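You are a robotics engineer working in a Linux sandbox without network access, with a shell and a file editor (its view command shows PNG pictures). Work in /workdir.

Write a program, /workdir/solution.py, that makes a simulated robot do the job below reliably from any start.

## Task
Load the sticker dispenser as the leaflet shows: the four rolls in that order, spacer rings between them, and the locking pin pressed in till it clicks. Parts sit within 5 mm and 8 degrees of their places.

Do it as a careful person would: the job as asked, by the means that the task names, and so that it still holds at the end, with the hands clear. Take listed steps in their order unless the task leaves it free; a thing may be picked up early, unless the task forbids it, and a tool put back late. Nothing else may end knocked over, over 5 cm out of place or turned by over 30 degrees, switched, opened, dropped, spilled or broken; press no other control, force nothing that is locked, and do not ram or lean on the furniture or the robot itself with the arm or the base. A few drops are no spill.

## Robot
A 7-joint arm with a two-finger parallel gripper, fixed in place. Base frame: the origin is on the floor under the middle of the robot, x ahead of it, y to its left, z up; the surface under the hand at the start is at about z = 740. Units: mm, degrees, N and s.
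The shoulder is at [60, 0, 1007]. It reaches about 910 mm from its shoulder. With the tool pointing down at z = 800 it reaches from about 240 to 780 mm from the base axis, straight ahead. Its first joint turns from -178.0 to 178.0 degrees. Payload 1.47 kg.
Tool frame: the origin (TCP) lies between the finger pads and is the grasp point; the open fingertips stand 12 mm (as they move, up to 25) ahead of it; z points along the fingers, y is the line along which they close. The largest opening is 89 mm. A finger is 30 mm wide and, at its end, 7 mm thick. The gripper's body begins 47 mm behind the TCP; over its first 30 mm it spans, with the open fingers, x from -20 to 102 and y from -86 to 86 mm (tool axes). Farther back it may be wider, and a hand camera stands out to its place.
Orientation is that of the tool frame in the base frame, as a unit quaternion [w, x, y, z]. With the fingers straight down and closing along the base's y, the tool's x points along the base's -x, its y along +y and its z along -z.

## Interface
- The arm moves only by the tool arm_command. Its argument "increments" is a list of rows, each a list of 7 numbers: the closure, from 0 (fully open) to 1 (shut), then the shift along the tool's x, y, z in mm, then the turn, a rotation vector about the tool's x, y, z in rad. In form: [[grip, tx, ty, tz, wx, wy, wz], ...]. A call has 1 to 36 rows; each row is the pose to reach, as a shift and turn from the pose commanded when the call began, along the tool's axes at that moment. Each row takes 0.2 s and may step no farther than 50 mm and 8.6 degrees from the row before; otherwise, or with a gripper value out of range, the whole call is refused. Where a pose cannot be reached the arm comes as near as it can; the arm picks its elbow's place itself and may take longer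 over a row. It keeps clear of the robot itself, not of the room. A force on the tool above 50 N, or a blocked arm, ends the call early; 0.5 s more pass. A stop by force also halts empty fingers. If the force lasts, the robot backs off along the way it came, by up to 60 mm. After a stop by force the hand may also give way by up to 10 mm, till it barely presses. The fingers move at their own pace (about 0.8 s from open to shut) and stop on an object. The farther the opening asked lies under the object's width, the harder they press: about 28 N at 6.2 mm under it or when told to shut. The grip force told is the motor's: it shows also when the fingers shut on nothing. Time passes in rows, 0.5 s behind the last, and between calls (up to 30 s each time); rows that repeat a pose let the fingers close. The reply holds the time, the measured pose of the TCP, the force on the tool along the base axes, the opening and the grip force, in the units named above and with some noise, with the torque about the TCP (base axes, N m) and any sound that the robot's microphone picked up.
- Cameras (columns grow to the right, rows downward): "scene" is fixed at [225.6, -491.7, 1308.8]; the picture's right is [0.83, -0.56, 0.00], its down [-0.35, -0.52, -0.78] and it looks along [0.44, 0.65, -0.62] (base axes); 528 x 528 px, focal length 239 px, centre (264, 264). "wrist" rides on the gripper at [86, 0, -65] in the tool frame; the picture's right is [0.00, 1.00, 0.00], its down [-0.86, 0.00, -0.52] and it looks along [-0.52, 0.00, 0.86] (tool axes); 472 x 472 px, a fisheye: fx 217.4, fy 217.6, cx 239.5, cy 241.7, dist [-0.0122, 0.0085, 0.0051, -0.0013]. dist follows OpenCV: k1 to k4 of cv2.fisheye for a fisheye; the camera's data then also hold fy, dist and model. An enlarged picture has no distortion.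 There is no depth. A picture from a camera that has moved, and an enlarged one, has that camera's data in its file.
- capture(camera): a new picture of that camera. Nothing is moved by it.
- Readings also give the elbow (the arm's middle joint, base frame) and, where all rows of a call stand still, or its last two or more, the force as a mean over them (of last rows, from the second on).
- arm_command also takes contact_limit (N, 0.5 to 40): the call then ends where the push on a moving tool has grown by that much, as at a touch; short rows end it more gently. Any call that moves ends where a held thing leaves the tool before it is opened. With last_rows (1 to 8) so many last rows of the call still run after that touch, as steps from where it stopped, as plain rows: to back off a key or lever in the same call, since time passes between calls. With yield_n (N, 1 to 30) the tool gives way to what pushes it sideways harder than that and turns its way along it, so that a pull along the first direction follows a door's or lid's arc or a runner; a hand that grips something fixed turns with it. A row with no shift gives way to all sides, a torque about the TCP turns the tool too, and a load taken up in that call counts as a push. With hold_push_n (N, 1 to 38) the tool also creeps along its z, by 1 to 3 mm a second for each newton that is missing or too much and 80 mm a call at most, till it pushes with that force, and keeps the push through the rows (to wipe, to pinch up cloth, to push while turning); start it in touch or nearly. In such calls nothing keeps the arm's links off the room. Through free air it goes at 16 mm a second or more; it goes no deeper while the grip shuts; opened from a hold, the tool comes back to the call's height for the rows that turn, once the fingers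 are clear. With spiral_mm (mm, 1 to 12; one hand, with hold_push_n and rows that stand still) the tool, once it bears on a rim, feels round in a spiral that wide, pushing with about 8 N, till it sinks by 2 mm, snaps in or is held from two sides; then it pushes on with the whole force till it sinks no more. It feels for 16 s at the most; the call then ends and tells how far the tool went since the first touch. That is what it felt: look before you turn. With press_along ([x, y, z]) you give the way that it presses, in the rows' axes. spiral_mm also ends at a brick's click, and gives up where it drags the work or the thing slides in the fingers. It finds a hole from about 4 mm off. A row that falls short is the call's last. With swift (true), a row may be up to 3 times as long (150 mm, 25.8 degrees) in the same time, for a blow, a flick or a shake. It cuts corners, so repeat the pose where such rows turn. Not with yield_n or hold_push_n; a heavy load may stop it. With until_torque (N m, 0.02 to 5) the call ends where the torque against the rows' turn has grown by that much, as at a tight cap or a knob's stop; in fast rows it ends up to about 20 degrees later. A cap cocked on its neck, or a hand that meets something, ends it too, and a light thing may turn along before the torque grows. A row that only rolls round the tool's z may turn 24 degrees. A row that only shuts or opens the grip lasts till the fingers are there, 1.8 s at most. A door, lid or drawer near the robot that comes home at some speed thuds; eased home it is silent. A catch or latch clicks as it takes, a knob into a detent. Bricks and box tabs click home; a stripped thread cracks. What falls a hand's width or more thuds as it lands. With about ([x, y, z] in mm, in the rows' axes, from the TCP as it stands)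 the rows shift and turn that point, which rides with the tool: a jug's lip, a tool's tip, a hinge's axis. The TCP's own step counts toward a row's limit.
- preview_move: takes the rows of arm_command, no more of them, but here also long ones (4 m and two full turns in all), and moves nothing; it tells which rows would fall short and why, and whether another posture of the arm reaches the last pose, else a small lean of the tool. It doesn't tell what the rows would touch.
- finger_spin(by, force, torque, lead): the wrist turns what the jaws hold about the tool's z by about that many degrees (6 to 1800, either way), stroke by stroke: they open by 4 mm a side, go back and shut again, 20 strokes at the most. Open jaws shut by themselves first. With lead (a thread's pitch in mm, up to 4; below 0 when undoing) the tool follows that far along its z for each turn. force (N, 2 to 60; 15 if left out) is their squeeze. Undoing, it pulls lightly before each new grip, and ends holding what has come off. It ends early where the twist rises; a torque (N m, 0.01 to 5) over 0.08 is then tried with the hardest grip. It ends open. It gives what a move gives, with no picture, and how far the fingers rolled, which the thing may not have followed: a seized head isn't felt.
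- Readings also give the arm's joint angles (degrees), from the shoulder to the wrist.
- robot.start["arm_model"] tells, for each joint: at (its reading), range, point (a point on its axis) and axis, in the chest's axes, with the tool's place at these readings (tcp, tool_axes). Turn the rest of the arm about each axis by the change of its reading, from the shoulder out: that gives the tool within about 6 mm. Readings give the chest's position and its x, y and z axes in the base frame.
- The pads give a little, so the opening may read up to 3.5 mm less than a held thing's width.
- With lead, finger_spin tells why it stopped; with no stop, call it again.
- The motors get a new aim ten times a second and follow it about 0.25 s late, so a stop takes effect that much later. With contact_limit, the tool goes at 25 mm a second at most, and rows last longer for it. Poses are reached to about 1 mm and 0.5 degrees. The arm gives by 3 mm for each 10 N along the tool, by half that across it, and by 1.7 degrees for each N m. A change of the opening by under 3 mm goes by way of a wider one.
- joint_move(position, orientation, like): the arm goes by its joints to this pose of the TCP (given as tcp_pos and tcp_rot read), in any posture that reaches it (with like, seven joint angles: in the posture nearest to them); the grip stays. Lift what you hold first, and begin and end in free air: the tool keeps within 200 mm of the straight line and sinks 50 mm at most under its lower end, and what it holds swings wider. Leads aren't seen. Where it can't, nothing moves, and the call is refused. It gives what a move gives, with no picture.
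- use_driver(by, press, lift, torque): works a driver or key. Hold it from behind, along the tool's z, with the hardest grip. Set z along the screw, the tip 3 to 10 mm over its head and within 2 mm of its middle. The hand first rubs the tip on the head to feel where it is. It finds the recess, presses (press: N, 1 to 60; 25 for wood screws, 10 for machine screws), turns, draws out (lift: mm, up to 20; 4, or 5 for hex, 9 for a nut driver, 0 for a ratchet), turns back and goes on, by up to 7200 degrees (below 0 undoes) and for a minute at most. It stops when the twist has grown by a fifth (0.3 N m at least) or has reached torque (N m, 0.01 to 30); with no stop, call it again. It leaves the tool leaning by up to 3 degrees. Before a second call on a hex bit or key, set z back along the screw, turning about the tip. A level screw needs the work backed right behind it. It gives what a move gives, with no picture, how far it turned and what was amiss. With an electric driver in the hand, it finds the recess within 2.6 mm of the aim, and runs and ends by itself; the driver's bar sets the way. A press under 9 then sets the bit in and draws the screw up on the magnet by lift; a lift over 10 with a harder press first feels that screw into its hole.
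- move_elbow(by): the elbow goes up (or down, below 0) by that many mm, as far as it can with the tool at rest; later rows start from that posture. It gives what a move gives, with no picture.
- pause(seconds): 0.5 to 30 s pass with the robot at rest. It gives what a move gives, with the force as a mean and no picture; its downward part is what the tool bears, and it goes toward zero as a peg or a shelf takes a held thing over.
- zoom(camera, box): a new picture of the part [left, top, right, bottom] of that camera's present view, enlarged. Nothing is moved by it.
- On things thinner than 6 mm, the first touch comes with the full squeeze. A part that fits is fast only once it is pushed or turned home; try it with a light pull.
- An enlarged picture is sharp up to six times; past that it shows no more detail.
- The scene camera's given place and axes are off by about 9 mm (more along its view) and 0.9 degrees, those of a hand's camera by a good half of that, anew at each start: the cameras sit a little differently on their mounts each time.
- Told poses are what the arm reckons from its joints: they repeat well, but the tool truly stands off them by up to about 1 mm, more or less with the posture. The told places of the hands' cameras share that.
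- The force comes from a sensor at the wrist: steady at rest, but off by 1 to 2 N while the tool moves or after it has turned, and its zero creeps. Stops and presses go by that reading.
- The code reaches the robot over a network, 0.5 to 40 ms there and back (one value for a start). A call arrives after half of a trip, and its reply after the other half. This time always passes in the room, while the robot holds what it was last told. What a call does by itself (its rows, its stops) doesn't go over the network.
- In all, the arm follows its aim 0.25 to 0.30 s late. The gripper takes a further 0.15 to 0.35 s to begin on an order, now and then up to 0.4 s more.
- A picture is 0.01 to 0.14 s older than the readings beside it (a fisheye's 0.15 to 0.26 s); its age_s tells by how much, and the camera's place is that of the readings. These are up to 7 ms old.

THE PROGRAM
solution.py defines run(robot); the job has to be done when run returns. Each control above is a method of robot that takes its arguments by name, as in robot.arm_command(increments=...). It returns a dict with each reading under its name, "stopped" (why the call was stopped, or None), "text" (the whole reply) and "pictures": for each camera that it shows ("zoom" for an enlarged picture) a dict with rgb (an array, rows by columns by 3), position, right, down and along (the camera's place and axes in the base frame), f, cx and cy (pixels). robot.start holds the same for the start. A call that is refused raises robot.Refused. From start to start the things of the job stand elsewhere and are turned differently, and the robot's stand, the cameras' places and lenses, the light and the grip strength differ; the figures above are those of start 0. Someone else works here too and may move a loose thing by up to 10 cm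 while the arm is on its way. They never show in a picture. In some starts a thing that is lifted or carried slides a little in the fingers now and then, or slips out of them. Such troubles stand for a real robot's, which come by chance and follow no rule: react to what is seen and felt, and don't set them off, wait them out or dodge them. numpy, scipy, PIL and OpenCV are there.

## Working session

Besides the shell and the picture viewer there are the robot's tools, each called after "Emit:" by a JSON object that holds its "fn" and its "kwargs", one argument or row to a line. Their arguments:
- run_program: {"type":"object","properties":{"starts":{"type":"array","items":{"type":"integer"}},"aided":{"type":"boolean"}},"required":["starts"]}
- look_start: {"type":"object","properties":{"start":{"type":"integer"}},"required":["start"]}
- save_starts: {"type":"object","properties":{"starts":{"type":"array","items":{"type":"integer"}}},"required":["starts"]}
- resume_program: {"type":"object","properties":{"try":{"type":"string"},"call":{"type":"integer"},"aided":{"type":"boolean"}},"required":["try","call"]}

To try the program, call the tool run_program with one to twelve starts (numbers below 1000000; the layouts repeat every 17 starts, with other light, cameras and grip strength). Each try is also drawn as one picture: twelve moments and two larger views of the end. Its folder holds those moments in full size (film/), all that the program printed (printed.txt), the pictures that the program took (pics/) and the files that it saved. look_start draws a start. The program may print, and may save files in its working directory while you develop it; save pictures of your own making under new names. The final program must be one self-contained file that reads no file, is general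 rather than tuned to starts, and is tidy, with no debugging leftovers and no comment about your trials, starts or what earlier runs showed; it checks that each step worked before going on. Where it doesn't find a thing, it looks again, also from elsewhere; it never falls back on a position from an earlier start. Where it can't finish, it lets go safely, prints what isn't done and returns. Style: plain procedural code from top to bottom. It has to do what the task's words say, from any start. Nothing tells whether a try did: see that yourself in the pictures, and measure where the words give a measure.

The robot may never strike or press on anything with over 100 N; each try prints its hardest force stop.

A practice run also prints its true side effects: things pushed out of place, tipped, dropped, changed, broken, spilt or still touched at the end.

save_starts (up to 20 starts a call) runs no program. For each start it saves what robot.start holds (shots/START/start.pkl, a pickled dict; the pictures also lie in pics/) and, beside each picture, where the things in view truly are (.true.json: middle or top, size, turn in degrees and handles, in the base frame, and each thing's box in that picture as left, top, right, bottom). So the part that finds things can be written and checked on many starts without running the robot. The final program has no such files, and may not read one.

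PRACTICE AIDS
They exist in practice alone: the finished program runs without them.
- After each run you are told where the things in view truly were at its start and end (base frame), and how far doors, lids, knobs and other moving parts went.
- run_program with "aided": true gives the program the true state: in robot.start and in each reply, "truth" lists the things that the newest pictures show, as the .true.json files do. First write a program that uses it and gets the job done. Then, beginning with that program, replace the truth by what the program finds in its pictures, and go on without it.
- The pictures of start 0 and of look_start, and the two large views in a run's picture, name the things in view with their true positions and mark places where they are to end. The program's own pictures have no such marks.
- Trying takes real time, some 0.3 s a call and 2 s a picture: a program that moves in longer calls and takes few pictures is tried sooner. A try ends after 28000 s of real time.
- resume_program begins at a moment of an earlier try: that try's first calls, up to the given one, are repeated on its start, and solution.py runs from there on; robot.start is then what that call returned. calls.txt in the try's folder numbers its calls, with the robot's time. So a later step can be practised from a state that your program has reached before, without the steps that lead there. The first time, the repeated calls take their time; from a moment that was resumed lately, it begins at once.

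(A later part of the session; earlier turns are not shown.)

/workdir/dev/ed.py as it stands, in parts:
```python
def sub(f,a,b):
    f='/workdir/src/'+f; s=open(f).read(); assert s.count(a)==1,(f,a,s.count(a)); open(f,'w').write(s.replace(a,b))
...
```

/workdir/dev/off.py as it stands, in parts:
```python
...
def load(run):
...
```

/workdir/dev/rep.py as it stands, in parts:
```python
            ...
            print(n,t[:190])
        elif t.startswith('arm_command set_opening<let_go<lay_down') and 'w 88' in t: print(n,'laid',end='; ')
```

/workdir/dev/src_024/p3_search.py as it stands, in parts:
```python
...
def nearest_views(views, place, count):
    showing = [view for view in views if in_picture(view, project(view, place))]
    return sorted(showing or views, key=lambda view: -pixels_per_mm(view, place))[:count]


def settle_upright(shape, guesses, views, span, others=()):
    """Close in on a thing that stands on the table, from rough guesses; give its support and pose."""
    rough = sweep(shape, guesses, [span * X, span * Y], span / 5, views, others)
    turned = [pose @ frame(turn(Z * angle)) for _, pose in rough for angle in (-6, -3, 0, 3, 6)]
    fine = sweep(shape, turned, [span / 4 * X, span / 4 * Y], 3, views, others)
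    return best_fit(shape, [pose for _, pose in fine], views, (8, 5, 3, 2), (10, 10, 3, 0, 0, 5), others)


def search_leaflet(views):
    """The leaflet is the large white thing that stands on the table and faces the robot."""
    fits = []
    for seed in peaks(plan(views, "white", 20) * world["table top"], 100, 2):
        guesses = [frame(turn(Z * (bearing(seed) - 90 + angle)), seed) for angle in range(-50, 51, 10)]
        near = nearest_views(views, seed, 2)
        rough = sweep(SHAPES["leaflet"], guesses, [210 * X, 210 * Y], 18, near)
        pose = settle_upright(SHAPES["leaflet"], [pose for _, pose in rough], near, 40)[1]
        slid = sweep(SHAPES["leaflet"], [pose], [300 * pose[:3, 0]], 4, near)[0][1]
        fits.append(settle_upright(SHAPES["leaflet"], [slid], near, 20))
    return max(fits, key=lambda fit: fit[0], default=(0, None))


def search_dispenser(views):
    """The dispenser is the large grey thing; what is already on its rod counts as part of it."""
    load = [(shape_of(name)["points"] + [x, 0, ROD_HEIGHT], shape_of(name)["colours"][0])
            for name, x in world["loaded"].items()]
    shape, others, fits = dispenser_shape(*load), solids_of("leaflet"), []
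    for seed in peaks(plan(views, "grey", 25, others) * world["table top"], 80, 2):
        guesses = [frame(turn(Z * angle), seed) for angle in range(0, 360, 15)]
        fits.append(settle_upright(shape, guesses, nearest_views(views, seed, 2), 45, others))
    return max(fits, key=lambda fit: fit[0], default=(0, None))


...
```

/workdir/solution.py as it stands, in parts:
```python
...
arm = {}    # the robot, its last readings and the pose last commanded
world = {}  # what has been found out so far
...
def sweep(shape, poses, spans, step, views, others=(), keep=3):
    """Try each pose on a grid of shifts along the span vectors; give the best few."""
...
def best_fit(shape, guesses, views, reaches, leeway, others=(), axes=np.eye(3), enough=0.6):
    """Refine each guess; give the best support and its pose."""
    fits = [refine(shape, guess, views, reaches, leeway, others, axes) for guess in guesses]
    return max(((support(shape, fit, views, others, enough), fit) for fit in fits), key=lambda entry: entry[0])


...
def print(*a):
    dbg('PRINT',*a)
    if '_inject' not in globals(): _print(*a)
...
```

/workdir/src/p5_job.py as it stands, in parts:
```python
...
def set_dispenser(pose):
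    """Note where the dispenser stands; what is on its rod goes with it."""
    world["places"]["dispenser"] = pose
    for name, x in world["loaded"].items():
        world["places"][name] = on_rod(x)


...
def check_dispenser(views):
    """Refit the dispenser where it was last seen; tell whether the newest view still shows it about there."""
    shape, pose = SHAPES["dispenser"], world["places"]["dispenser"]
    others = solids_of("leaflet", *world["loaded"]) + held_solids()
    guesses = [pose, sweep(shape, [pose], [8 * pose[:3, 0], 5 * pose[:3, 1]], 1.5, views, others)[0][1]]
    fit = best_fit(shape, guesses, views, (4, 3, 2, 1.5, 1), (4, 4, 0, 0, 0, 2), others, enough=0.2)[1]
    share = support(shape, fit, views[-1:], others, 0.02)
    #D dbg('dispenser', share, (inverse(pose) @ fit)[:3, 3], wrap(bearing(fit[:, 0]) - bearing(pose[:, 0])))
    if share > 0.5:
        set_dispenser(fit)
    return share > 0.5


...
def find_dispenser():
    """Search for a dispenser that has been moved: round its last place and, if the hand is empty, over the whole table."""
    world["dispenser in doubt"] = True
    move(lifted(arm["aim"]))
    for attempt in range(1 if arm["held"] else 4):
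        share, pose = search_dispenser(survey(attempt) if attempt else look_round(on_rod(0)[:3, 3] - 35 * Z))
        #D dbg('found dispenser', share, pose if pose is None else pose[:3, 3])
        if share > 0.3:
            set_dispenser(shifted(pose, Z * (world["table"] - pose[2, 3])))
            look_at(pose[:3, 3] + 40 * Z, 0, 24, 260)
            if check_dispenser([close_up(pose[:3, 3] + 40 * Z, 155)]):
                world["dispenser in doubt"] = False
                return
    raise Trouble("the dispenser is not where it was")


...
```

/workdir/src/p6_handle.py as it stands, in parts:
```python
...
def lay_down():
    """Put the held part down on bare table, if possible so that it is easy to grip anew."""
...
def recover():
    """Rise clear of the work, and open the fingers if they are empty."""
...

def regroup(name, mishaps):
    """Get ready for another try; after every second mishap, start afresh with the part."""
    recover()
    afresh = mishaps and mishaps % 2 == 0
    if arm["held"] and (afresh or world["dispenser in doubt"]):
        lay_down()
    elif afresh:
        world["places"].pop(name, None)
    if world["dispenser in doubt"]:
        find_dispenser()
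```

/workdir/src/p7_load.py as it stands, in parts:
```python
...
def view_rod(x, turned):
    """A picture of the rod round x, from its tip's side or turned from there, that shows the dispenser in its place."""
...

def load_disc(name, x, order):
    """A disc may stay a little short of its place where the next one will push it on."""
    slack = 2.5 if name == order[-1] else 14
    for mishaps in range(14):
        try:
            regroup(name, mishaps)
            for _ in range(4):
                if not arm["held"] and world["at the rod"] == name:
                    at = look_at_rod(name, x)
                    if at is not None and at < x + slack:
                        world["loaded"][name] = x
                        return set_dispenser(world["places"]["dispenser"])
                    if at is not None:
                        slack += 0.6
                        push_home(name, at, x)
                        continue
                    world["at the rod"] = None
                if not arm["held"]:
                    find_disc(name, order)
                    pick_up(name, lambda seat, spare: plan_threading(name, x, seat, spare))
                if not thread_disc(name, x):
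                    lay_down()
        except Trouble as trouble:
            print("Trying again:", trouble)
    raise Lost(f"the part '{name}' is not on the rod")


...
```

```bash
cd /workdir; awk -F'[][]' '$2>=293 && $2<=484' runs/026_start114/mylog.txt | grep -v "zoom\|capture\|survey\|look_from" | cut -c1-230 | sed -E 's/arm_command //; s/J \[[^]]*\]//' | head -130
```

```text
[293] rest<travel<thread_disc<new 24 [671.3, -418.0, 900.2] F [0.5, 1.0, -1.8] w 0.00   stopped in row 21: the held thing left the tool; the commanded pose is now the measured on
[293] PRINT Trying again: the part 'ring 2' has slipped out of the fingers
[294] set_opening<recover<regroup<load_disc 1 [669.8, -420.1, 901.1] F [-0.4, -0.1, -0.7] w 24.80   
[295] set_opening<recover<regroup<load_disc 1 [669.8, -420.0, 901.1] F [-0.6, 0.2, -0.8] w 88.80   
[306] yellow [ 287.3  -651.24  776.73] [0.88 0.47 0.05]
[306] green [ 394.42 -601.63  772.94] [0.89 0.45 0.04]
[306] ring 2 [ 564.2  -428.01  755.03] [0.01 0.04 1.  ]
[306] ring 3 [707.75 -72.95 775.21] [ 0.15  0.99 -0.01]
[306] cradle 0.57730365 [ 348.84 -619.07  741.24] -154.20
[306] tray 0.63541794 [ 699.37 -125.57  740.38] -97.62
[312] look ring 2 0.7913481 0.85 [ 562.6  -427.54  758.87] [0. 0. 1.]
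[312] grip ring 2 58 [-0.09  0.   -1.  ] [-6.  0. 10.] 57.70 {'opening': np.float64(74.7), 'backward': True} 0 5.00 [array([ 0.,  0., 55.])]
[312] grip ring 2 48 [-0.57  0.   -0.82] [ 0.  0. 17.] 57.70 {'opening': np.float64(74.70000000000002), 'backward': True} 2 35.00 [array([ 0.,  0., 55.])]
[313] rest<travel<close_on<pick_up 8 [536.3, -463.5, 900.2] F [0.3, -0.1, -0.7] w 88.80   
[314] set_opening<close_on<pick_up<new 1 [536.3, -463.5, 900.1] F [0.2, 0.0, -0.9] w 74.70   
[315] rest<move<close_on<pick_up 5 [536.0, -463.3, 821.2] F [0.5, -0.2, -1.0] w 74.70   
[316] refit ring 2 0.9108911 [-0.    0.94 -0.18] 0.32
[317] rest<move<close_on<pick_up 3 [538.3, -460.1, 816.8] F [0.3, -0.3, -1.1] w 74.70   
[318] <genexpr><feel<close_on<pick_up 11 [555.5, -436.4, 775.6] F [0.4, 0.6, 1.0] w 75.10   stopped in row 11: the force on the tool changed by as much as was asked; the commanded po
[319] <genexpr><feel<close_on<pick_up 1 [555.5, -436.7, 775.6] F [-0.3, 0.4, 1.1] w 75.10   stopped in row 1: the force on the tool changed by as much as was asked; the commanded pos
[320] set_opening<give_up_grip<close_on<pick_up 1 [555.4, -436.6, 775.8] F [-0.3, 0.7, 2.6] w 75.10   
[320] PRINT Trying again: something is in the fingers' way to the part 'ring 2'
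[321] recover<regroup<load_disc 4 [535.9, -463.3, 822.3] F [0.0, 0.0, -0.2] w 74.70   
[322] recover<regroup<load_disc 6 [535.7, -463.0, 899.7] F [0.2, -0.1, -0.6] w 74.70   
[323] set_opening<recover<regroup<load_disc 1 [535.8, -463.0, 899.9] F [-0.1, -0.2, -0.3] w 88.80   
[333] yellow [ 287.24 -651.52  776.8 ] [0.88 0.46 0.05]
[333] green [ 394.34 -601.99  772.44] [0.89 0.45 0.04]
[333] ring 2 [ 564.01 -427.89  756.78] [0.05 0.01 1.  ]
[333] ring 3 [707.58 -72.89 774.75] [ 0.14  0.99 -0.01]
[333] cradle 0.57740515 [ 349.26 -619.55  740.82] -154.28
[333] tray 0.6534497 [ 699.56 -125.45  740.02] -97.35
[337] look ring 2 0.8439151 0.88 [ 562.49 -427.28  758.14] [-0. -0.  1.]
[337] grip ring 2 58 [-0.09  0.   -1.  ] [-6.  0. 10.] 57.70 {'opening': np.float64(74.7), 'backward': True} 0 5.00 [array([ 0.,  0., 55.])]
[337] grip ring 2 5 [-0.82  0.    0.57] [-11.   0.  17.] 57.70 {'opening': np.float64(74.70000000000002), 'backward': True} 2 55.00 [array([ 0.,  0., 55.])]
[338] rest<travel<close_on<pick_up 11 [510.3, -450.2, 900.0] F [-1.2, 0.3, 0.3] w 88.80   
[339] move_elbow close_on<pick_up<new<load_disc 0 [510.9, -450.6, 899.7] F [-1.5, 0.0, 0.3] w 88.80   
[340] rest<travel<close_on<pick_up 3 [511.0, -450.2, 899.3] F [-1.6, 0.2, 0.3] w 88.80   
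[341] set_opening<close_on<pick_up<new 1 [511.1, -450.3, 900.7] F [-1.7, 0.1, 0.4] w 74.70   
[342] rest<move<close_on<pick_up 5 [510.3, -450.1, 811.8] F [-1.5, 0.0, 0.3] w 74.70   
[343] refit ring 2 0.89285713 [-0.04  0.47 -0.08] 0.56
[344] rest<move<close_on<pick_up 3 [514.0, -448.8, 808.3] F [-2.3, -2.1, 0.1] w 74.70   
[345] <genexpr><feel<close_on<pick_up 11 [516.9, -448.0, 805.5] F [-0.7, -2.3, -0.1] w 74.70   stopped in row 3: the force on the tool changed by as much as was asked; the commanded pos
[346] <genexpr><feel<close_on<pick_up 11 [518.7, -448.2, 804.7] F [-0.1, -1.6, -0.6] w 74.70   stopped in row 3: the force on the tool changed by as much as was asked; the commanded pos
[347] set_opening<give_up_grip<close_on<pick_up 1 [518.4, -448.1, 804.7] F [0.5, -3.1, -0.9] w 74.40   
[347] PRINT Trying again: something is in the fingers' way to the part 'ring 2'
[348] recover<regroup<load_disc 1 [511.0, -449.4, 811.9] F [0.1, 0.3, 0.0] w 74.70   
[349] recover<regroup<load_disc 6 [511.2, -449.5, 900.0] F [0.0, 0.3, 0.0] w 74.70   
[350] set_opening<recover<regroup<load_disc 1 [511.2, -449.6, 900.1] F [0.0, 0.2, -0.2] w 88.80   
[354] look ring 2 0.7980795 0.84 [ 562.42 -427.01  758.76] [0.   0.01 1.  ]
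[354] grip ring 2 58 [-0.09  0.   -1.  ] [-6.  0. 10.] 57.70 {'opening': np.float64(74.7), 'backward': True} 0 5.00 [array([ 0.,  0., 55.])]
[354] grip ring 2 5 [-0.82  0.    0.57] [-11.   0.  17.] 57.70 {'opening': np.float64(74.70000000000002), 'backward': True} 2 55.00 [array([ 0.,  0., 55.])]
[355] rest<travel<close_on<pick_up 14 [516.6, -460.8, 900.6] F [0.2, 0.1, -0.1] w 88.80   
[356] move_elbow close_on<pick_up<new<load_disc 0 [516.7, -460.6, 900.7] F [0.2, -0.2, -0.1] w 88.80   
[357] rest<travel<close_on<pick_up 3 [516.8, -460.5, 900.4] F [0.3, -0.3, -0.1] w 88.80   
[358] set_opening<close_on<pick_up<new 1 [516.8, -460.5, 900.4] F [0.2, -0.2, -0.1] w 74.70   
[359] rest<move<close_on<pick_up 5 [516.7, -460.1, 811.7] F [0.2, 0.1, -0.1] w 74.70   
[360] refit ring 2 0.88095236 [0.13 0.82 0.25] 0.38
[361] rest<move<close_on<pick_up 3 [520.0, -456.7, 808.2] F [0.1, 0.0, -0.5] w 74.70   
[362] <genexpr><feel<close_on<pick_up 11 [545.1, -439.4, 787.4] F [0.2, -0.7, 0.1] w 74.70   stopped in row 10: the force on the tool changed by as much as was asked; the commanded po
[363] <genexpr><feel<close_on<pick_up 4 [545.2, -439.4, 787.2] F [0.0, -0.2, -0.4] w 74.70   stopped in row 2: the force on the tool changed by as much as was asked; the commanded pos
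[364] set_opening<give_up_grip<close_on<pick_up 1 [545.2, -439.5, 787.4] F [0.2, 0.0, -0.3] w 74.70   
[364] PRINT Trying again: something is in the fingers' way to the part 'ring 2'
[365] recover<regroup<load_disc 3 [515.2, -460.0, 811.6] F [-0.1, 0.0, 0.1] w 74.70   
[366] recover<regroup<load_disc 6 [516.3, -460.2, 900.0] F [0.3, 0.4, -0.2] w 74.70   
[367] set_opening<recover<regroup<load_disc 1 [516.2, -460.0, 899.9] F [0.1, 0.2, 0.2] w 88.80   
[381] yellow [ 287.47 -652.68  773.45] [0.89 0.45 0.01]
[381] green [ 396.2  -601.61  771.04] [ 0.92  0.4  -0.05]
[381] ring 2 [ 564.94 -427.81  755.43] [0.09 0.01 1.  ]
[381] ring 3 [707.75 -72.97 774.82] [ 0.16  0.99 -0.01]
[381] cradle 0.5711482 [ 348.46 -618.87  741.6 ] -153.98
[381] tray 0.63406014 [ 699.42 -125.47  740.3 ] -97.28
[385] look ring 2 0.6481116 0.88 [ 562.49 -427.13  758.61] [-0.    0.02  1.  ]
[385] grip ring 2 58 [-0.09  0.   -1.  ] [-6.  0. 10.] 57.70 {'opening': np.float64(74.7), 'backward': True} 0 5.00 [array([ 0.,  0., 55.])]
[385] grip ring 2 89 [ 0.82  0.   -0.57] [-11.   0.  17.] 57.70 {'opening': np.float64(74.7), 'backward': True} 2 55.00 [array([ 0.,  0., 55.])]
[386] rest<travel<close_on<pick_up 12 [525.0, -469.4, 900.5] F [0.1, -0.2, -0.2] w 88.80   
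[387] move_elbow close_on<pick_up<new<load_disc 0 [525.1, -469.5, 900.4] F [0.1, -0.1, 0.1] w 88.80   
[388] rest<travel<close_on<pick_up 3 [525.2, -469.2, 900.0] F [0.0, -0.3, -0.2] w 88.80   
[389] set_opening<close_on<pick_up<new 1 [525.2, -469.2, 900.0] F [0.1, -0.2, -0.2] w 74.70   
[390] rest<move<close_on<pick_up 5 [524.9, -469.2, 812.0] F [-0.1, 0.0, -0.2] w 74.70   
[391] refit ring 2 0.89285713 [-0.08  1.12  0.09] 0.48
[392] rest<move<close_on<pick_up 3 [527.4, -465.4, 808.6] F [-0.1, -0.2, -0.3] w 74.70   
[393] <genexpr><feel<close_on<pick_up 11 [556.1, -431.9, 777.7] F [0.1, 0.1, -0.2] w 74.70   
[394] set_opening<close_on<pick_up<new 1 [556.7, -432.5, 777.7] F [0.9, 0.0, 2.6] w 57.00   
[395] <genexpr><feel<<genexpr><pick_up 11 [556.8, -432.6, 792.5] F [-0.2, -0.3, -0.7] w 57.00   stopped in row 5: the force on the tool changed by as much as was asked; the commanded po
[396] <genexpr><feel<<genexpr><pick_up 8 [556.4, -433.4, 793.6] F [0.1, -1.1, -1.5] w 57.00   stopped in row 3: the force on the tool changed by as much as was asked; the commanded pos
[397] <genexpr><feel<pick_up<new 4 [556.7, -432.1, 778.0] F [-0.1, -0.4, 0.4] w 57.00   
[398] set_opening<give_up_grip<pick_up<new 1 [556.7, -432.1, 777.9] F [-0.1, -0.2, -0.2] w 75.10   
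[398] PRINT Trying again: something holds back the part 'ring 2'
[399] recover<regroup<load_disc 4 [523.5, -468.8, 811.6] F [-0.1, 0.1, -0.4] w 75.10   
[400] recover<regroup<load_disc 6 [523.3, -468.6, 900.1] F [-0.3, 0.0, -0.4] w 75.10   
[401] set_opening<recover<regroup<load_disc 1 [523.4, -468.8, 900.7] F [-0.1, -0.1, -0.2] w 88.80   
[405] look ring 2 0.8527136 0.90 [ 562.25 -426.83  758.67] [-0.  0.  1.]
[405] grip ring 2 58 [-0.09  0.   -1.  ] [-6.  0. 10.] 57.70 {'opening': np.float64(74.7), 'backward': True} 0 5.00 [array([ 0.,  0., 55.])]
[406] rest<travel<close_on<pick_up 18 [557.9, -438.3, 900.0] F [0.7, -0.3, -0.3] w 88.80   
[407] set_opening<close_on<pick_up<new 1 [557.9, -438.3, 900.0] F [0.6, -0.3, -0.2] w 74.70   
[408] rest<move<close_on<pick_up 5 [558.4, -438.6, 827.8] F [0.8, -0.2, -0.1] w 74.70   
[409] refit ring 2 0.9591837 [-0.38 -0.25  0.2 ] 0.09
[410] rest<move<close_on<pick_up 3 [558.7, -437.4, 821.7] F [0.7, -0.2, -0.2] w 74.70   
[411] <genexpr><feel<close_on<pick_up 11 [560.2, -433.6, 771.7] F [-0.2, -0.5, 0.6] w 74.70   stopped in row 11: the force on the tool changed by as much as was asked; the commanded po
[412] <genexpr><feel<close_on<pick_up 1 [560.3, -433.7, 771.6] F [-0.3, 0.0, 1.1] w 75.10   stopped in row 1: the force on the tool changed by as much as was asked; the commanded pos
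[413] set_opening<give_up_grip<close_on<pick_up 1 [560.2, -433.6, 771.7] F [0.0, -0.1, 0.3] w 74.70   
[413] PRINT Trying again: something is in the fingers' way to the part 'ring 2'
[414] recover<regroup<load_disc 4 [558.3, -438.4, 827.9] F [0.4, -0.1, 0.3] w 74.70   
[415] recover<regroup<load_disc 5 [559.2, -437.4, 900.2] F [0.3, 0.0, 0.0] w 74.70   
[416] set_opening<recover<regroup<load_disc 1 [558.2, -438.2, 900.0] F [0.0, 0.1, 0.1] w 88.80   
[426] yellow [ 287.15 -651.64  776.77] [0.88 0.47 0.05]
[426] green [ 394.35 -602.08  772.43] [0.89 0.45 0.04]
[426] ring 2 [ 563.36 -427.68  756.14] [0.03 0.04 1.  ]
[426] ring 3 [707.59 -73.13 775.24] [ 0.14  0.99 -0.01]
[426] cradle 0.5788864 [ 348.9  -619.59  740.6 ] -154.25
[426] tray 0.64909077 [ 699.66 -125.67  740.31] -97.39
[430] look ring 2 0.8526471 0.87 [ 562.02 -427.15  758.67] [-0.01 -0.    1.  ]
[430] grip ring 2 59 [-0.09  0.   -1.  ] [-10.   0.  10.] 57.70 {'opening': np.float64(74.7), 'backward': True} 0 5.00 [array([ 0.,  0., 55.])]
[431] rest<travel<close_on<pick_up 5 [554.3, -441.4, 900.0] F [0.5, 0.4, 0.0] w 88.80   
[432] set_opening<close_on<pick_up<new 1 [553.9, -440.4, 900.0] F [0.5, 0.2, 0.1] w 74.70   
[433] rest<move<close_on<pick_up 5 [553.7, -440.3, 827.5] F [0.1, 0.2, 0.2] w 74.70   
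[434] refit ring 2 0.97959185 [0.02 0.27 0.16] 0.13
[435] rest<move<close_on<pick_up 3 [554.2, -440.6, 822.2] F [0.4, 0.2, 0.1] w 74.70   
[436] <genexpr><feel<close_on<pick_up 11 [556.5, -437.3, 772.0] F [0.1, -0.8, 1.0] w 74.70   stopped in row 11: the force on the tool changed by as much as was asked; the commanded po
[437] <genexpr><feel<close_on<pick_up 1 [556.6, -437.3, 771.9] F [-0.5, 0.2, 1.1] w 75.10   stopped in row 1: the force on the tool changed by as much as was asked; the commanded pos
[438] set_opening<give_up_grip<close_on<pick_up 1 [556.8, -437.4, 772.0] F [-0.4, 0.2, 0.7] w 75.10   
[438] PRINT Trying again: something is in the fingers' way to the part 'ring 2'
[439] recover<regroup<load_disc 4 [554.3, -441.2, 827.8] F [0.3, 0.1, -0.2] w 74.70   
[440] recover<regroup<load_disc 5 [553.6, -441.3, 899.0] F [0.2, 0.4, -0.3] w 74.70   
[441] set_opening<recover<regroup<load_disc 1 [554.0, -441.1, 900.4] F [0.1, 0.3, 0.1] w 88.80   
[447] look ring 2 0.8235249 0.90 [ 561.83 -427.05  758.78] [0. 0. 1.]
[447] grip ring 2 62 [-0.09  0.   -1.  ] [ 0.  0. 17.] 57.70 {'opening': np.float64(74.7), 'backward': True} 0 5.00 [array([ 0.,  0., 55.])]
[448] rest<travel<close_on<pick_up 14 [563.1, -433.3, 900.2] F [0.0, 0.2, -0.3] w 88.80   
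[449] set_opening<close_on<pick_up<new 1 [563.1, -433.3, 900.2] F [-0.1, 0.2, -0.2] w 74.70   
[450] rest<move<close_on<pick_up 5 [563.6, -433.1, 835.5] F [0.0, 0.4, -0.2] w 74.70   
```

```bash
cd /workdir; awk -F'[][]' '$2>=689 && $2<=742' runs/026_start114/mylog.txt | grep -v "zoom\|capture\|arm_command" | cut -c1-200
```

```text
[689] HOOK ('look_at_rod', 'green')
[689] SHIFT [-47.3   -6.09   0.  ]
[691] dispenser 0.17670271 [-7.33 -0.56  0.  ] -0.82
[696] found dispenser 0.4708679 [ 617.36 -387.    739.79]
[698] dispenser 0.41742885 [-7.56  0.01  0.  ] 0.12
[708] move_elbow survey<find_dispenser<view_rod<<genexpr> 0 [352.1, 417.5, 1059.0] F [-0.1, -0.1, 0.3] w 88.40 J [14, -13, 38, 120, 12, 49, -9]  
[710] found dispenser 0.6166081 [ 617.8  -387.2   740.36]
[713] dispenser 0.4306893 [-7.99  0.43  0.  ] 0.19
[723] found dispenser 0.5958122 [ 617.84 -387.31  740.  ]
[725] dispenser 0.42803445 [-8.33  0.68  0.  ] 0.26
[735] move_elbow survey<find_dispenser<view_rod<<genexpr> 0 [450.2, 327.6, 1059.9] F [-0.4, 0.1, 0.1] w 88.40 J [-2, -14, 38, 120, 12, 49, -9]  
[737] found dispenser 0.8340509 [ 581.18 -382.31  739.01]
[739] dispenser 0.93857676 [-0.02  0.77  0.  ] 0.23
[741] dispenser 0.77926743 [-0.1   0.08  0.  ] 0.08
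[741] on rod green 0.8375 0.81 [21.77 -0.17 -1.29] 21.50
```

```bash
cd /workdir; cat > /tmp/e2.py <<'EOF'
exec(open('/workdir/dev/ed.py').read())
sub('p3_search.py','''        fits.append(settle_upright(shape, guesses, nearest_views(views, seed, 2), 45, others))
''','''        near = nearest_views(views, seed, 2)
        pose = settle_upright(shape, guesses, near, 45, others)[1]
        slid = sweep(shape, [pose], [80 * pose[:3, 0]], 3, near, others)[0][1]
        fits.append(best_fit(shape, [pose, slid], near, (8, 5, 3, 2), (10, 10, 3, 0, 0, 5), others))
''')
sub('p5_job.py','''    if share > 0.5:
        set_dispenser(fit)
''','''    if share > 0.5:
        set_dispenser(fit)
        world["dispenser in doubt"] = False
''')
sub('p5_job.py','''                world["dispenser in doubt"] = False
                return
''','''                return
''')
s=open('/workdir/src/p6_handle.py').read(); a=s.index('def regroup('); open('/workdir/src/p6_handle.py','w').write(s[:a])
sub('p7_load.py','''def load_disc(name, x, order):''','''def regroup(name, mishaps):
    """Get ready for another try; after every second mishap, start afresh with the part and the dispenser."""
    recover()
    if world["dispenser in doubt"] or mishaps and mishaps % 2 == 0:
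        if arm["held"]:
            lay_down()
        else:
            world["places"].pop(name, None)
        view_rod(0, 0)


def load_disc(name, x, order):''')
EOF
python3 /tmp/e2.py; tail -22 src/p6_handle.py | cat -A | tail -6; dev/build.sh; python3 -m pyflakes solution.py 2>&1 | head; awk 'length>125' solution.py | wc -l;  awk '{print length}' solution.py | sort -n | tail -3
python3 - <<'EOF'
import ast,re,collections
s=open('/workdir/solution.py').read(); t=ast.parse(s)
names=collections.Counter(n.id for n in ast.walk(t) if isinstance(n,ast.Name) and isinstance(n.ctx,ast.Load))
for n in t.body:
    if isinstance(n,ast.FunctionDef) and not names[n.name]: print('unused fn',n.name)
    if isinstance(n,ast.Assign):
        for x in ast.walk(n.targets[0]):
            if isinstance(x,ast.Name) and not names[x.id]: print('unused const',x.id)
    if isinstance(n,ast.FunctionDef):
        loads={x.id for x in ast.walk(n) if isinstance(x,ast.Name) and isinstance(x.ctx,ast.Load)}
        st={x.id for x in ast.walk(n) if isinstance(x,ast.Name) and isinstance(x.ctx,ast.Store)}|{a.arg for a in n.args.args}
        if st-loads-{'_'}: print(n.name,'unused',st-loads-{'_'})
EOF
python3 - <<'EOF'
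import pickle,glob,numpy as np
for f in sorted(glob.glob('/workdir/shots/*/start.pkl'))[:20]:
    d=pickle.load(open(f,'rb')); print(f.split('/')[-2],d.get('chest position'),d['tcp_pos'],d['arm_model'] if 0 else '')
EOF
```

```text
            send(line(arm["aim"], back, 15))$
        send(line(arm["aim"], lifted(arm["aim"]), 15))$
    if not arm["held"] and arm["grip"] > 0:$
        set_opening(FULL_OPENING)$
$
$
1736 solution.py
python3.13: No module named pyflakes
5
129
130
132
unused fn run
0 [0.1, -0.0, 1006.9] [309.0, 386.5, 1113.9] 
1 [0.0, 0.0, 1007.1] [403.1, -275.9, 1034.3] 
10 [-0.0, 0.0, 1007.0] [137.6, -445.5, 1047.8] 
11 [-0.1, 0.1, 1007.0] [392.7, 361.4, 1046.0] 
12 [-0.0, 0.0, 1007.1] [171.9, -388.2, 1073.6] 
13 [0.1, -0.1, 1006.9] [416.5, 201.5, 1029.2] 
14 [-0.0, 0.0, 1007.0] [403.5, -162.4, 1084.4] 
15 [0.1, 0.0, 1006.8] [281.0, 424.1, 1015.8] 
16 [-0.1, -0.1, 1007.1] [475.5, 89.8, 1052.7] 
2 [-0.1, 0.2, 1007.0] [288.6, 350.7, 1061.6] 
3 [0.1, -0.1, 1006.8] [388.8, -48.3, 1073.9] 
4 [-0.0, 0.0, 1007.0] [421.2, 125.4, 1016.5] 
5 [-0.0, -0.1, 1007.0] [165.0, -485.8, 1093.1] 
6 [0.0, -0.0, 1007.0] [401.3, -20.9, 1088.1] 
7 [0.1, 0.1, 1007.0] [391.8, -18.2, 1091.4] 
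8 [0.1, 0.0, 1007.0] [425.7, 181.7, 1076.3] 
9 [0.1, 0.2, 1007.1] [110.6, -343.7, 1113.1] 
```

```bash
cd /workdir; cp -r src dev/src_027; cp solution.py dev/solution_027.py
```

```text
(no output)
```

Emit:
{"fn": "run_program", "kwargs": {
  "starts": [120,121,122,123,124,125,126,127,128,129,130,131]
}}

```text
start 120: the program ran to its end; ended at 605 s after 305 calls; force stops 0; side effects: none; picture: runs/027_start120/film.png
truly, at the start (base frame, mm): sticker dispenser middle [502.0, -436.0, 794.0], turned -146.0 degrees; blue sticker roll middle [153.0, -535.0, 775.0], turned 144.0 degrees; spacer ring middle [522.0, -185.0, 777.0], turned -59.0 degrees; red sticker roll middle [224.0, -438.0, 775.0], turned 144.0 degrees; spacer ring middle [475.0, -213.0, 777.0], turned -59.0 degrees; yellow sticker roll middle [118.0, -583.0, 775.0], turned 144.0 degrees; spacer ring middle [427.0, -241.0, 777.0], turned -59.0 degrees; green sticker roll middle [189.0, -486.0, 775.0], turned 144.0 degrees; locking pin middle [80.0, -602.0, 758.0], turned -77.0 degrees; roll cradle middle [159.0, -526.0, 759.0], turned -126.0 degrees; spacer cradle middle [475.0, -213.0, 747.0], turned -149.0 degrees
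truly, at the end (base frame, mm): sticker dispenser middle [502.0, -436.0, 794.0], turned -146.0 degrees; blue sticker roll middle [576.0, -386.0, 814.0], turned -56.0 degrees; spacer ring middle [499.0, -439.0, 814.0], turned 124.0 degrees; red sticker roll middle [545.0, -407.0, 814.0], turned 125.0 degrees; spacer ring middle [530.0, -417.0, 814.0], turned 125.0 degrees; yellow sticker roll middle [514.0, -428.0, 814.0], turned -56.0 degrees; spacer ring middle [560.0, -396.0, 814.0], turned -56.0 degrees; green sticker roll middle [484.0, -449.0, 814.0], turned -56.0 degrees; locking pin middle [468.0, -460.0, 831.0], turned 131.0 degrees; leaflet middle [696.0, -599.0, 873.0], turned -152.0 degrees; spacer cradle middle [474.0, -213.0, 747.0], turned -149.0 degrees; roll cradle middle [159.0, -526.0, 759.0], turned -126.0 degrees
Done: blue, ring 1, red, ring 2, yellow, ring 3, green and the pin are in place.

start 121: the program ran to its end; ended at 574 s after 301 calls; force stops 0; side effects: none; picture: runs/027_start121/film.png
truly, at the start (base frame, mm): sticker dispenser middle [521.0, 153.0, 794.0], turned 175.0 degrees; blue sticker roll middle [525.0, -197.0, 775.0], turned -162.0 degrees; spacer ring middle [416.0, 393.0, 777.0], turned 1.0 degrees; red sticker roll middle [487.0, -83.0, 775.0], turned -162.0 degrees; spacer ring middle [417.0, 338.0, 777.0], turned 1.0 degrees; yellow sticker roll middle [544.0, -254.0, 775.0], turned -162.0 degrees; spacer ring middle [418.0, 283.0, 777.0], turned 1.0 degrees; green sticker roll middle [506.0, -140.0, 775.0], turned -162.0 degrees; locking pin middle [561.0, -308.0, 782.0], turned -72.0 degrees; roll cradle middle [521.0, -187.0, 759.0], turned -72.0 degrees
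truly, at the end (base frame, mm): sticker dispenser middle [521.0, 153.0, 794.0], turned 175.0 degrees; blue sticker roll middle [610.0, 145.0, 814.0], turned -95.0 degrees; spacer ring middle [518.0, 153.0, 814.0], turned -95.0 degrees; red sticker roll middle [573.0, 148.0, 814.0], turned -95.0 degrees; spacer ring middle [555.0, 150.0, 814.0], turned -95.0 degrees; yellow sticker roll middle [537.0, 152.0, 814.0], turned 85.0 degrees; spacer ring middle [592.0, 147.0, 814.0], turned -95.0 degrees; green sticker roll middle [500.0, 155.0, 814.0], turned -95.0 degrees; locking pin middle [480.0, 157.0, 831.0], turned 115.0 degrees; spacer cradle middle [419.0, 338.0, 747.0], turned -89.0 degrees; leaflet middle [862.0, 155.0, 873.0], turned -94.0 degrees; roll cradle middle [523.0, -187.0, 759.0], turned -72.0 degrees
Done: blue, ring 1, red, ring 2, yellow, ring 3, green and the pin are in place.

start 122: the program ran to its end; ended at 579 s after 303 calls; force stops 0; side effects: none; picture: runs/027_start122/film.png
truly, at the start (base frame, mm): sticker dispenser middle [566.0, -8.0, 794.0], turned -23.0 degrees; blue sticker roll middle [574.0, -297.0, 775.0], turned 177.0 degrees; spacer ring middle [687.0, 342.0, 777.0], turned -40.0 degrees; red sticker roll middle [581.0, -177.0, 775.0], turned 177.0 degrees; spacer ring middle [652.0, 300.0, 777.0], turned -40.0 degrees; yellow sticker roll middle [571.0, -357.0, 775.0], turned 177.0 degrees; spacer ring middle [617.0, 258.0, 777.0], turned -40.0 degrees; green sticker roll middle [578.0, -237.0, 775.0], turned 177.0 degrees; locking pin middle [551.0, -438.0, 771.0], turned -35.0 degrees; spacer cradle middle [652.0, 300.0, 747.0], turned -130.0 degrees
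truly, at the end (base frame, mm): sticker dispenser middle [566.0, -8.0, 794.0], turned -23.0 degrees; blue sticker roll middle [483.0, 26.0, 814.0], turned 67.0 degrees; spacer ring middle [569.0, -9.0, 814.0], turned -113.0 degrees; red sticker roll middle [518.0, 12.0, 814.0], turned 67.0 degrees; spacer ring middle [535.0, 5.0, 814.0], turned 67.0 degrees; yellow sticker roll middle [552.0, -3.0, 814.0], turned 67.0 degrees; spacer ring middle [501.0, 19.0, 814.0], turned 67.0 degrees; green sticker roll middle [586.0, -17.0, 814.0], turned 67.0 degrees; locking pin middle [605.0, -24.0, 831.0], turned -16.0 degrees; leaflet middle [852.0, 86.0, 873.0], turned -89.0 degrees; roll cradle middle [575.0, -287.0, 759.0], turned -93.0 degrees; spacer cradle middle [650.0, 301.0, 747.0], turned -130.0 degrees
Done: blue, ring 1, red, ring 2, yellow, ring 3, green and the pin are in place.

start 123: the program ran to its end; ended at 569 s after 291 calls; force stops 0; side effects: none; picture: runs/027_start123/film.png
truly, at the start (base frame, mm): sticker dispenser middle [563.0, 184.0, 794.0], turned 164.0 degrees; blue sticker roll middle [632.0, -198.0, 775.0], turned -173.0 degrees; spacer ring middle [571.0, 451.0, 777.0], turned -3.0 degrees; red sticker roll middle [617.0, -79.0, 775.0], turned -173.0 degrees; spacer ring middle [568.0, 396.0, 777.0], turned -3.0 degrees; yellow sticker roll middle [640.0, -258.0, 775.0], turned -173.0 degrees; spacer ring middle [565.0, 341.0, 777.0], turned -3.0 degrees; green sticker roll middle [625.0, -139.0, 775.0], turned -173.0 degrees; locking pin middle [646.0, -314.0, 782.0], turned -83.0 degrees; roll cradle middle [630.0, -188.0, 759.0], turned -83.0 degrees
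truly, at the end (base frame, mm): sticker dispenser middle [563.0, 184.0, 794.0], turned 164.0 degrees; blue sticker roll middle [649.0, 159.0, 814.0], turned 74.0 degrees; spacer ring middle [560.0, 185.0, 814.0], turned -106.0 degrees; red sticker roll middle [614.0, 169.0, 814.0], turned -106.0 degrees; spacer ring middle [596.0, 174.0, 814.0], turned -106.0 degrees; yellow sticker roll middle [578.0, 179.0, 814.0], turned 74.0 degrees; spacer ring middle [632.0, 164.0, 814.0], turned 74.0 degrees; green sticker roll middle [542.0, 190.0, 814.0], turned -106.0 degrees; locking pin middle [523.0, 195.0, 831.0], turned 57.0 degrees; spacer cradle middle [568.0, 396.0, 747.0], turned -93.0 degrees; leaflet middle [862.0, 118.0, 873.0], turned -79.0 degrees
Done: blue, ring 1, red, ring 2, yellow, ring 3, green and the pin are in place.

start 124: the program ran to its end; ended at 570 s after 289 calls; force stops 0; side effects: none; picture: runs/027_start124/film.png
truly, at the start (base frame, mm): sticker dispenser middle [632.0, -341.0, 794.0], turned -140.0 degrees; blue sticker roll middle [337.0, -567.0, 775.0], turned 154.0 degrees; spacer ring middle [693.0, -102.0, 777.0], turned -46.0 degrees; red sticker roll middle [389.0, -459.0, 775.0], turned 154.0 degrees; spacer ring middle [654.0, -140.0, 777.0], turned -46.0 degrees; yellow sticker roll middle [311.0, -621.0, 775.0], turned 154.0 degrees; spacer ring middle [615.0, -179.0, 777.0], turned -46.0 degrees; green sticker roll middle [363.0, -513.0, 775.0], turned 154.0 degrees; locking pin middle [286.0, -673.0, 782.0], turned -116.0 degrees; spacer cradle middle [654.0, -140.0, 747.0], turned -136.0 degrees
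truly, at the end (base frame, mm): sticker dispenser middle [632.0, -341.0, 794.0], turned -140.0 degrees; blue sticker roll middle [700.0, -283.0, 814.0], turned -50.0 degrees; spacer ring middle [629.0, -343.0, 814.0], turned -50.0 degrees; red sticker roll middle [672.0, -307.0, 814.0], turned -53.0 degrees; spacer ring middle [658.0, -319.0, 814.0], turned -50.0 degrees; yellow sticker roll middle [643.0, -331.0, 814.0], turned -50.0 degrees; spacer ring middle [686.0, -295.0, 814.0], turned -50.0 degrees; green sticker roll middle [615.0, -355.0, 814.0], turned -50.0 degrees; locking pin middle [600.0, -368.0, 831.0], turned 159.0 degrees; leaflet middle [749.0, -587.0, 873.0], turned -133.0 degrees; spacer cradle middle [655.0, -141.0, 747.0], turned -136.0 degrees; roll cradle middle [341.0, -559.0, 759.0], turned -116.0 degrees
Done: blue, ring 1, red, ring 2, yellow, ring 3, green and the pin are in place.

start 125: the program ran to its end; ended at 614 s after 298 calls; force stops 0; side effects: none; picture: runs/027_start125/film.png
truly, at the start (base frame, mm): sticker dispenser middle [629.0, -216.0, 794.0], turned -151.0 degrees; blue sticker roll middle [391.0, -490.0, 775.0], turned 156.0 degrees; spacer ring middle [784.0, 68.0, 777.0], turned -40.0 degrees; red sticker roll middle [440.0, -380.0, 775.0], turned 156.0 degrees; spacer ring middle [748.0, 25.0, 777.0], turned -40.0 degrees; yellow sticker roll middle [367.0, -545.0, 775.0], turned 156.0 degrees; spacer ring middle [713.0, -17.0, 777.0], turned -40.0 degrees; green sticker roll middle [416.0, -435.0, 775.0], turned 156.0 degrees; locking pin middle [344.0, -597.0, 782.0], turned -114.0 degrees; roll cradle middle [395.0, -481.0, 759.0], turned -114.0 degrees
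truly, at the end (base frame, mm): sticker dispenser middle [629.0, -216.0, 794.0], turned -151.0 degrees; blue sticker roll middle [708.0, -173.0, 814.0], turned 119.0 degrees; spacer ring middle [659.0, -200.0, 814.0], turned 119.0 degrees; red sticker roll middle [675.0, -190.0, 814.0], turned -61.0 degrees; spacer ring middle [692.0, -182.0, 814.0], turned 119.0 degrees; yellow sticker roll middle [643.0, -208.0, 814.0], turned -61.0 degrees; spacer ring middle [627.0, -217.0, 814.0], turned 119.0 degrees; green sticker roll middle [610.0, -226.0, 814.0], turned -62.0 degrees; locking pin middle [592.0, -236.0, 831.0], turned 173.0 degrees; leaflet middle [826.0, -445.0, 873.0], turned -145.0 degrees; spacer cradle middle [748.0, 26.0, 747.0], turned -130.0 degrees; roll cradle middle [395.0, -481.0, 759.0], turned -114.0 degrees
Done: blue, ring 1, red, ring 2, yellow, ring 3, green and the pin are in place.

start 126: the program ran to its end; ended at 672 s after 323 calls; force stops 0; side effects: none; picture: runs/027_start126/film.png
truly, at the start (base frame, mm): sticker dispenser middle [647.0, 130.0, 794.0], turned -111.0 degrees; blue sticker roll middle [538.0, -185.0, 775.0], turned -162.0 degrees; spacer ring middle [630.0, 456.0, 777.0], turned -28.0 degrees; red sticker roll middle [500.0, -71.0, 775.0], turned -162.0 degrees; spacer ring middle [605.0, 407.0, 777.0], turned -28.0 degrees; yellow sticker roll middle [557.0, -242.0, 775.0], turned -162.0 degrees; spacer ring middle [579.0, 358.0, 777.0], turned -28.0 degrees; green sticker roll middle [519.0, -128.0, 775.0], turned -162.0 degrees; locking pin middle [599.0, -282.0, 760.0], turned -133.0 degrees; roll cradle middle [535.0, -175.0, 759.0], turned -72.0 degrees
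truly, at the end (base frame, mm): sticker dispenser middle [647.0, 130.0, 794.0], turned -111.0 degrees; blue sticker roll middle [679.0, 213.0, 814.0], turned -21.0 degrees; spacer ring middle [646.0, 127.0, 814.0], turned 160.0 degrees; red sticker roll middle [666.0, 179.0, 814.0], turned 159.0 degrees; spacer ring middle [659.0, 161.0, 814.0], turned 160.0 degrees; yellow sticker roll middle [652.0, 144.0, 814.0], turned -23.0 degrees; spacer ring middle [672.0, 196.0, 814.0], turned 159.0 degrees; green sticker roll middle [639.0, 109.0, 814.0], turned -20.0 degrees; locking pin middle [632.0, 91.0, 831.0], turned -174.0 degrees; leaflet middle [920.0, 208.0, 873.0], turned -97.0 degrees; roll cradle middle [536.0, -176.0, 759.0], turned -72.0 degrees; spacer cradle middle [605.0, 407.0, 747.0], turned -118.0 degrees
Trying again: the part 'green' has slipped out of the fingers
Done: blue, ring 1, red, ring 2, yellow, ring 3, green and the pin are in place.

start 127: the program ran to its end; ended at 538 s after 298 calls; force stops 0; side effects: none; picture: runs/027_start127/film.png
truly, at the start (base frame, mm): sticker dispenser middle [678.0, 203.0, 794.0], turned 27.0 degrees; blue sticker roll middle [747.0, -103.0, 775.0], turned 169.0 degrees; spacer ring middle [624.0, 480.0, 777.0], turned -26.0 degrees; red sticker roll middle [770.0, 14.0, 775.0], turned 169.0 degrees; spacer ring middle [600.0, 430.0, 777.0], turned -26.0 degrees; yellow sticker roll middle [736.0, -162.0, 775.0], turned 169.0 degrees; spacer ring middle [576.0, 381.0, 777.0], turned -26.0 degrees; green sticker roll middle [759.0, -44.0, 775.0], turned 169.0 degrees; locking pin middle [724.0, -218.0, 782.0], turned -101.0 degrees
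truly, at the end (base frame, mm): sticker dispenser middle [678.0, 203.0, 794.0], turned 27.0 degrees; blue sticker roll middle [598.0, 163.0, 814.0], turned 117.0 degrees; spacer ring middle [681.0, 205.0, 814.0], turned -63.0 degrees; red sticker roll middle [631.0, 180.0, 814.0], turned 117.0 degrees; spacer ring middle [648.0, 188.0, 814.0], turned -63.0 degrees; yellow sticker roll middle [664.0, 196.0, 814.0], turned 117.0 degrees; spacer ring middle [615.0, 171.0, 814.0], turned -63.0 degrees; green sticker roll middle [698.0, 213.0, 814.0], turned 117.0 degrees; locking pin middle [715.0, 222.0, 831.0], turned -44.0 degrees; leaflet middle [970.0, 125.0, 873.0], turned -101.0 degrees; spacer cradle middle [602.0, 430.0, 747.0], turned -116.0 degrees; roll cradle middle [750.0, -94.0, 759.0], turned -101.0 degrees
Done: blue, ring 1, red, ring 2, yellow, ring 3, green and the pin are in place.

start 128: the program ran to its end; ended at 594 s after 301 calls; force stops 0; side effects: none; picture: runs/027_start128/film.png
truly, at the start (base frame, mm): sticker dispenser middle [464.0, -415.0, 794.0], turned -20.0 degrees; blue sticker roll middle [174.0, -681.0, 775.0], turned 128.0 degrees; spacer ring middle [680.0, -266.0, 777.0], turned -46.0 degrees; red sticker roll middle [268.0, -607.0, 775.0], turned 128.0 degrees; spacer ring middle [640.0, -304.0, 777.0], turned -46.0 degrees; yellow sticker roll middle [127.0, -719.0, 775.0], turned 128.0 degrees; spacer ring middle [600.0, -342.0, 777.0], turned -46.0 degrees; green sticker roll middle [221.0, -644.0, 775.0], turned 128.0 degrees; locking pin middle [71.0, -778.0, 771.0], turned -109.0 degrees; spacer cradle middle [640.0, -304.0, 747.0], turned -136.0 degrees
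truly, at the end (base frame, mm): sticker dispenser middle [464.0, -415.0, 794.0], turned -20.0 degrees; blue sticker roll middle [380.0, -383.0, 814.0], turned -110.0 degrees; spacer ring middle [466.0, -416.0, 814.0], turned -110.0 degrees; red sticker roll middle [414.0, -396.0, 814.0], turned 70.0 degrees; spacer ring middle [432.0, -403.0, 814.0], turned -110.0 degrees; yellow sticker roll middle [449.0, -409.0, 814.0], turned 70.0 degrees; spacer ring middle [397.0, -390.0, 814.0], turned -110.0 degrees; green sticker roll middle [484.0, -422.0, 814.0], turned 69.0 degrees; locking pin middle [503.0, -429.0, 831.0], turned -15.0 degrees; spacer cradle middle [641.0, -305.0, 747.0], turned -136.0 degrees; leaflet middle [650.0, -654.0, 873.0], turned -122.0 degrees
Done: blue, ring 1, red, ring 2, yellow, ring 3, green and the pin are in place.

start 129: the program ran to its end; ended at 917 s after 428 calls; force stops 0; side effects: none; picture: runs/027_start129/film.png
truly, at the start (base frame, mm): sticker dispenser middle [407.0, -355.0, 794.0], turned -108.0 degrees; blue sticker roll middle [219.0, -606.0, 775.0], turned 123.0 degrees; spacer ring middle [682.0, -218.0, 777.0], turned -13.0 degrees; red sticker roll middle [319.0, -540.0, 775.0], turned 123.0 degrees; spacer ring middle [670.0, -271.0, 777.0], turned -13.0 degrees; yellow sticker roll middle [168.0, -639.0, 775.0], turned 123.0 degrees; spacer ring middle [657.0, -325.0, 777.0], turned -13.0 degrees; green sticker roll middle [269.0, -573.0, 775.0], turned 123.0 degrees; locking pin middle [149.0, -672.0, 758.0], turned -167.0 degrees; roll cradle middle [227.0, -600.0, 759.0], turned -147.0 degrees
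truly, at the end (base frame, mm): sticker dispenser middle [407.0, -355.0, 794.0], turned -108.0 degrees; blue sticker roll middle [434.0, -270.0, 814.0], turned -18.0 degrees; spacer ring middle [406.0, -358.0, 814.0], turned 162.0 degrees; red sticker roll middle [423.0, -305.0, 814.0], turned -18.0 degrees; spacer ring middle [417.0, -323.0, 814.0], turned -18.0 degrees; yellow sticker roll middle [411.0, -340.0, 814.0], turned 162.0 degrees; spacer ring middle [429.0, -287.0, 814.0], turned -18.0 degrees; green sticker roll middle [400.0, -375.0, 814.0], turned -18.0 degrees; locking pin middle [394.0, -395.0, 831.0], turned -5.0 degrees; leaflet middle [529.0, -666.0, 873.0], turned -142.0 degrees; roll cradle middle [227.0, -600.0, 759.0], turned -147.0 degrees; spacer cradle middle [669.0, -271.0, 747.0], turned -103.0 degrees
Trying again: the part 'yellow' has slipped out of the fingers
Trying again: the part 'ring 3' has slipped out of the fingers
Trying again: the part 'pin' has slipped out of the fingers
Done: blue, ring 1, red, ring 2, yellow, ring 3, green and the pin are in place.

start 130: the program ran to its end; ended at 699 s after 354 calls; force stops 0; side effects: none; picture: runs/027_start130/film.png
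truly, at the start (base frame, mm): sticker dispenser middle [532.0, 9.0, 794.0], turned 34.0 degrees; blue sticker roll middle [510.0, -318.0, 775.0], turned -159.0 degrees; spacer ring middle [409.0, 283.0, 777.0], turned 36.0 degrees; red sticker roll middle [466.0, -207.0, 775.0], turned -159.0 degrees; spacer ring middle [442.0, 239.0, 777.0], turned 36.0 degrees; yellow sticker roll middle [532.0, -374.0, 775.0], turned -159.0 degrees; spacer ring middle [474.0, 195.0, 777.0], turned 36.0 degrees; green sticker roll middle [488.0, -263.0, 775.0], turned -159.0 degrees; locking pin middle [579.0, -428.0, 754.0], turned 35.0 degrees; roll cradle middle [506.0, -309.0, 759.0], turned -69.0 degrees
truly, at the end (base frame, mm): sticker dispenser middle [532.0, 9.0, 794.0], turned 34.0 degrees; blue sticker roll middle [458.0, -41.0, 814.0], turned -56.0 degrees; spacer ring middle [504.0, -10.0, 814.0], turned -56.0 degrees; red sticker roll middle [489.0, -20.0, 814.0], turned 124.0 degrees; spacer ring middle [474.0, -30.0, 814.0], turned -56.0 degrees; yellow sticker roll middle [520.0, 1.0, 814.0], turned -56.0 degrees; spacer ring middle [535.0, 11.0, 814.0], turned -56.0 degrees; green sticker roll middle [550.0, 22.0, 814.0], turned -56.0 degrees; locking pin middle [567.0, 33.0, 831.0], turned -21.0 degrees; leaflet middle [829.0, -73.0, 873.0], turned -83.0 degrees; spacer cradle middle [442.0, 240.0, 747.0], turned -54.0 degrees; roll cradle middle [508.0, -308.0, 759.0], turned -69.0 degrees
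Trying again: the part 'ring 2' has slipped out of the fingers
Done: blue, ring 1, red, ring 2, yellow, ring 3, green and the pin are in place.

start 131: the program ran to its end; ended at 570 s after 293 calls; force stops 0; side effects: none; picture: runs/027_start131/film.png
truly, at the start (base frame, mm): sticker dispenser middle [580.0, -381.0, 794.0], turned -8.0 degrees; blue sticker roll middle [340.0, -625.0, 775.0], turned 116.0 degrees; spacer ring middle [705.0, -71.0, 777.0], turned -9.0 degrees; red sticker roll middle [448.0, -573.0, 775.0], turned 116.0 degrees; spacer ring middle [697.0, -126.0, 777.0], turned -9.0 degrees; yellow sticker roll middle [286.0, -651.0, 775.0], turned 116.0 degrees; spacer ring middle [688.0, -180.0, 777.0], turned -9.0 degrees; green sticker roll middle [394.0, -599.0, 775.0], turned 116.0 degrees; locking pin middle [224.0, -705.0, 771.0], turned 14.0 degrees
truly, at the end (base frame, mm): sticker dispenser middle [580.0, -381.0, 794.0], turned -8.0 degrees; blue sticker roll middle [491.0, -369.0, 814.0], turned -98.0 degrees; spacer ring middle [583.0, -382.0, 814.0], turned -99.0 degrees; red sticker roll middle [528.0, -374.0, 814.0], turned 82.0 degrees; spacer ring middle [546.0, -376.0, 814.0], turned -98.0 degrees; yellow sticker roll middle [565.0, -379.0, 814.0], turned -99.0 degrees; spacer ring middle [510.0, -371.0, 814.0], turned -98.0 degrees; green sticker roll middle [602.0, -385.0, 814.0], turned -98.0 degrees; locking pin middle [622.0, -387.0, 831.0], turned 101.0 degrees; leaflet middle [727.0, -623.0, 873.0], turned -127.0 degrees; spacer cradle middle [695.0, -125.0, 747.0], turned -99.0 degrees; roll cradle middle [348.0, -620.0, 759.0], turned -155.0 degrees
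Done: blue, ring 1, red, ring 2, yellow, ring 3, green and the pin are in place.
```

```bash
cd /workdir; ls runs/027_start129 runs/027_start129/film; tail -5 runs/027_start129/printed.txt | cut -c1-300; tail -4 runs/027_start129/calls.txt | cut -c1-200; ls runs/027_start129/pics | tail -4
```

```text
runs/027_start129:
calls.txt
film
film.png
pics
printed.txt
solution.py

runs/027_start129/film:
00_0s.png
01_32s.png
02_80s.png
03_114s.png
04_147s.png
05_208s.png
06_264s.png
07_382s.png
08_481s.png
09_617s.png
10_848s.png
11_917s.png
Trying again: the part 'yellow' has slipped out of the fingers
Trying again: the part 'ring 3' has slipped out of the fingers
Trying again: the part 'pin' has slipped out of the fingers
Done: blue, ring 1, red, ring 2, yellow, ring 3, green and the pin are in place.
425 912.8 s arm_command
426 914.2 s arm_command
427 915.7 s arm_command
428 917.0 s arm_command
461_zoom.json
461_zoom.png
469_zoom.json
469_zoom.png
```

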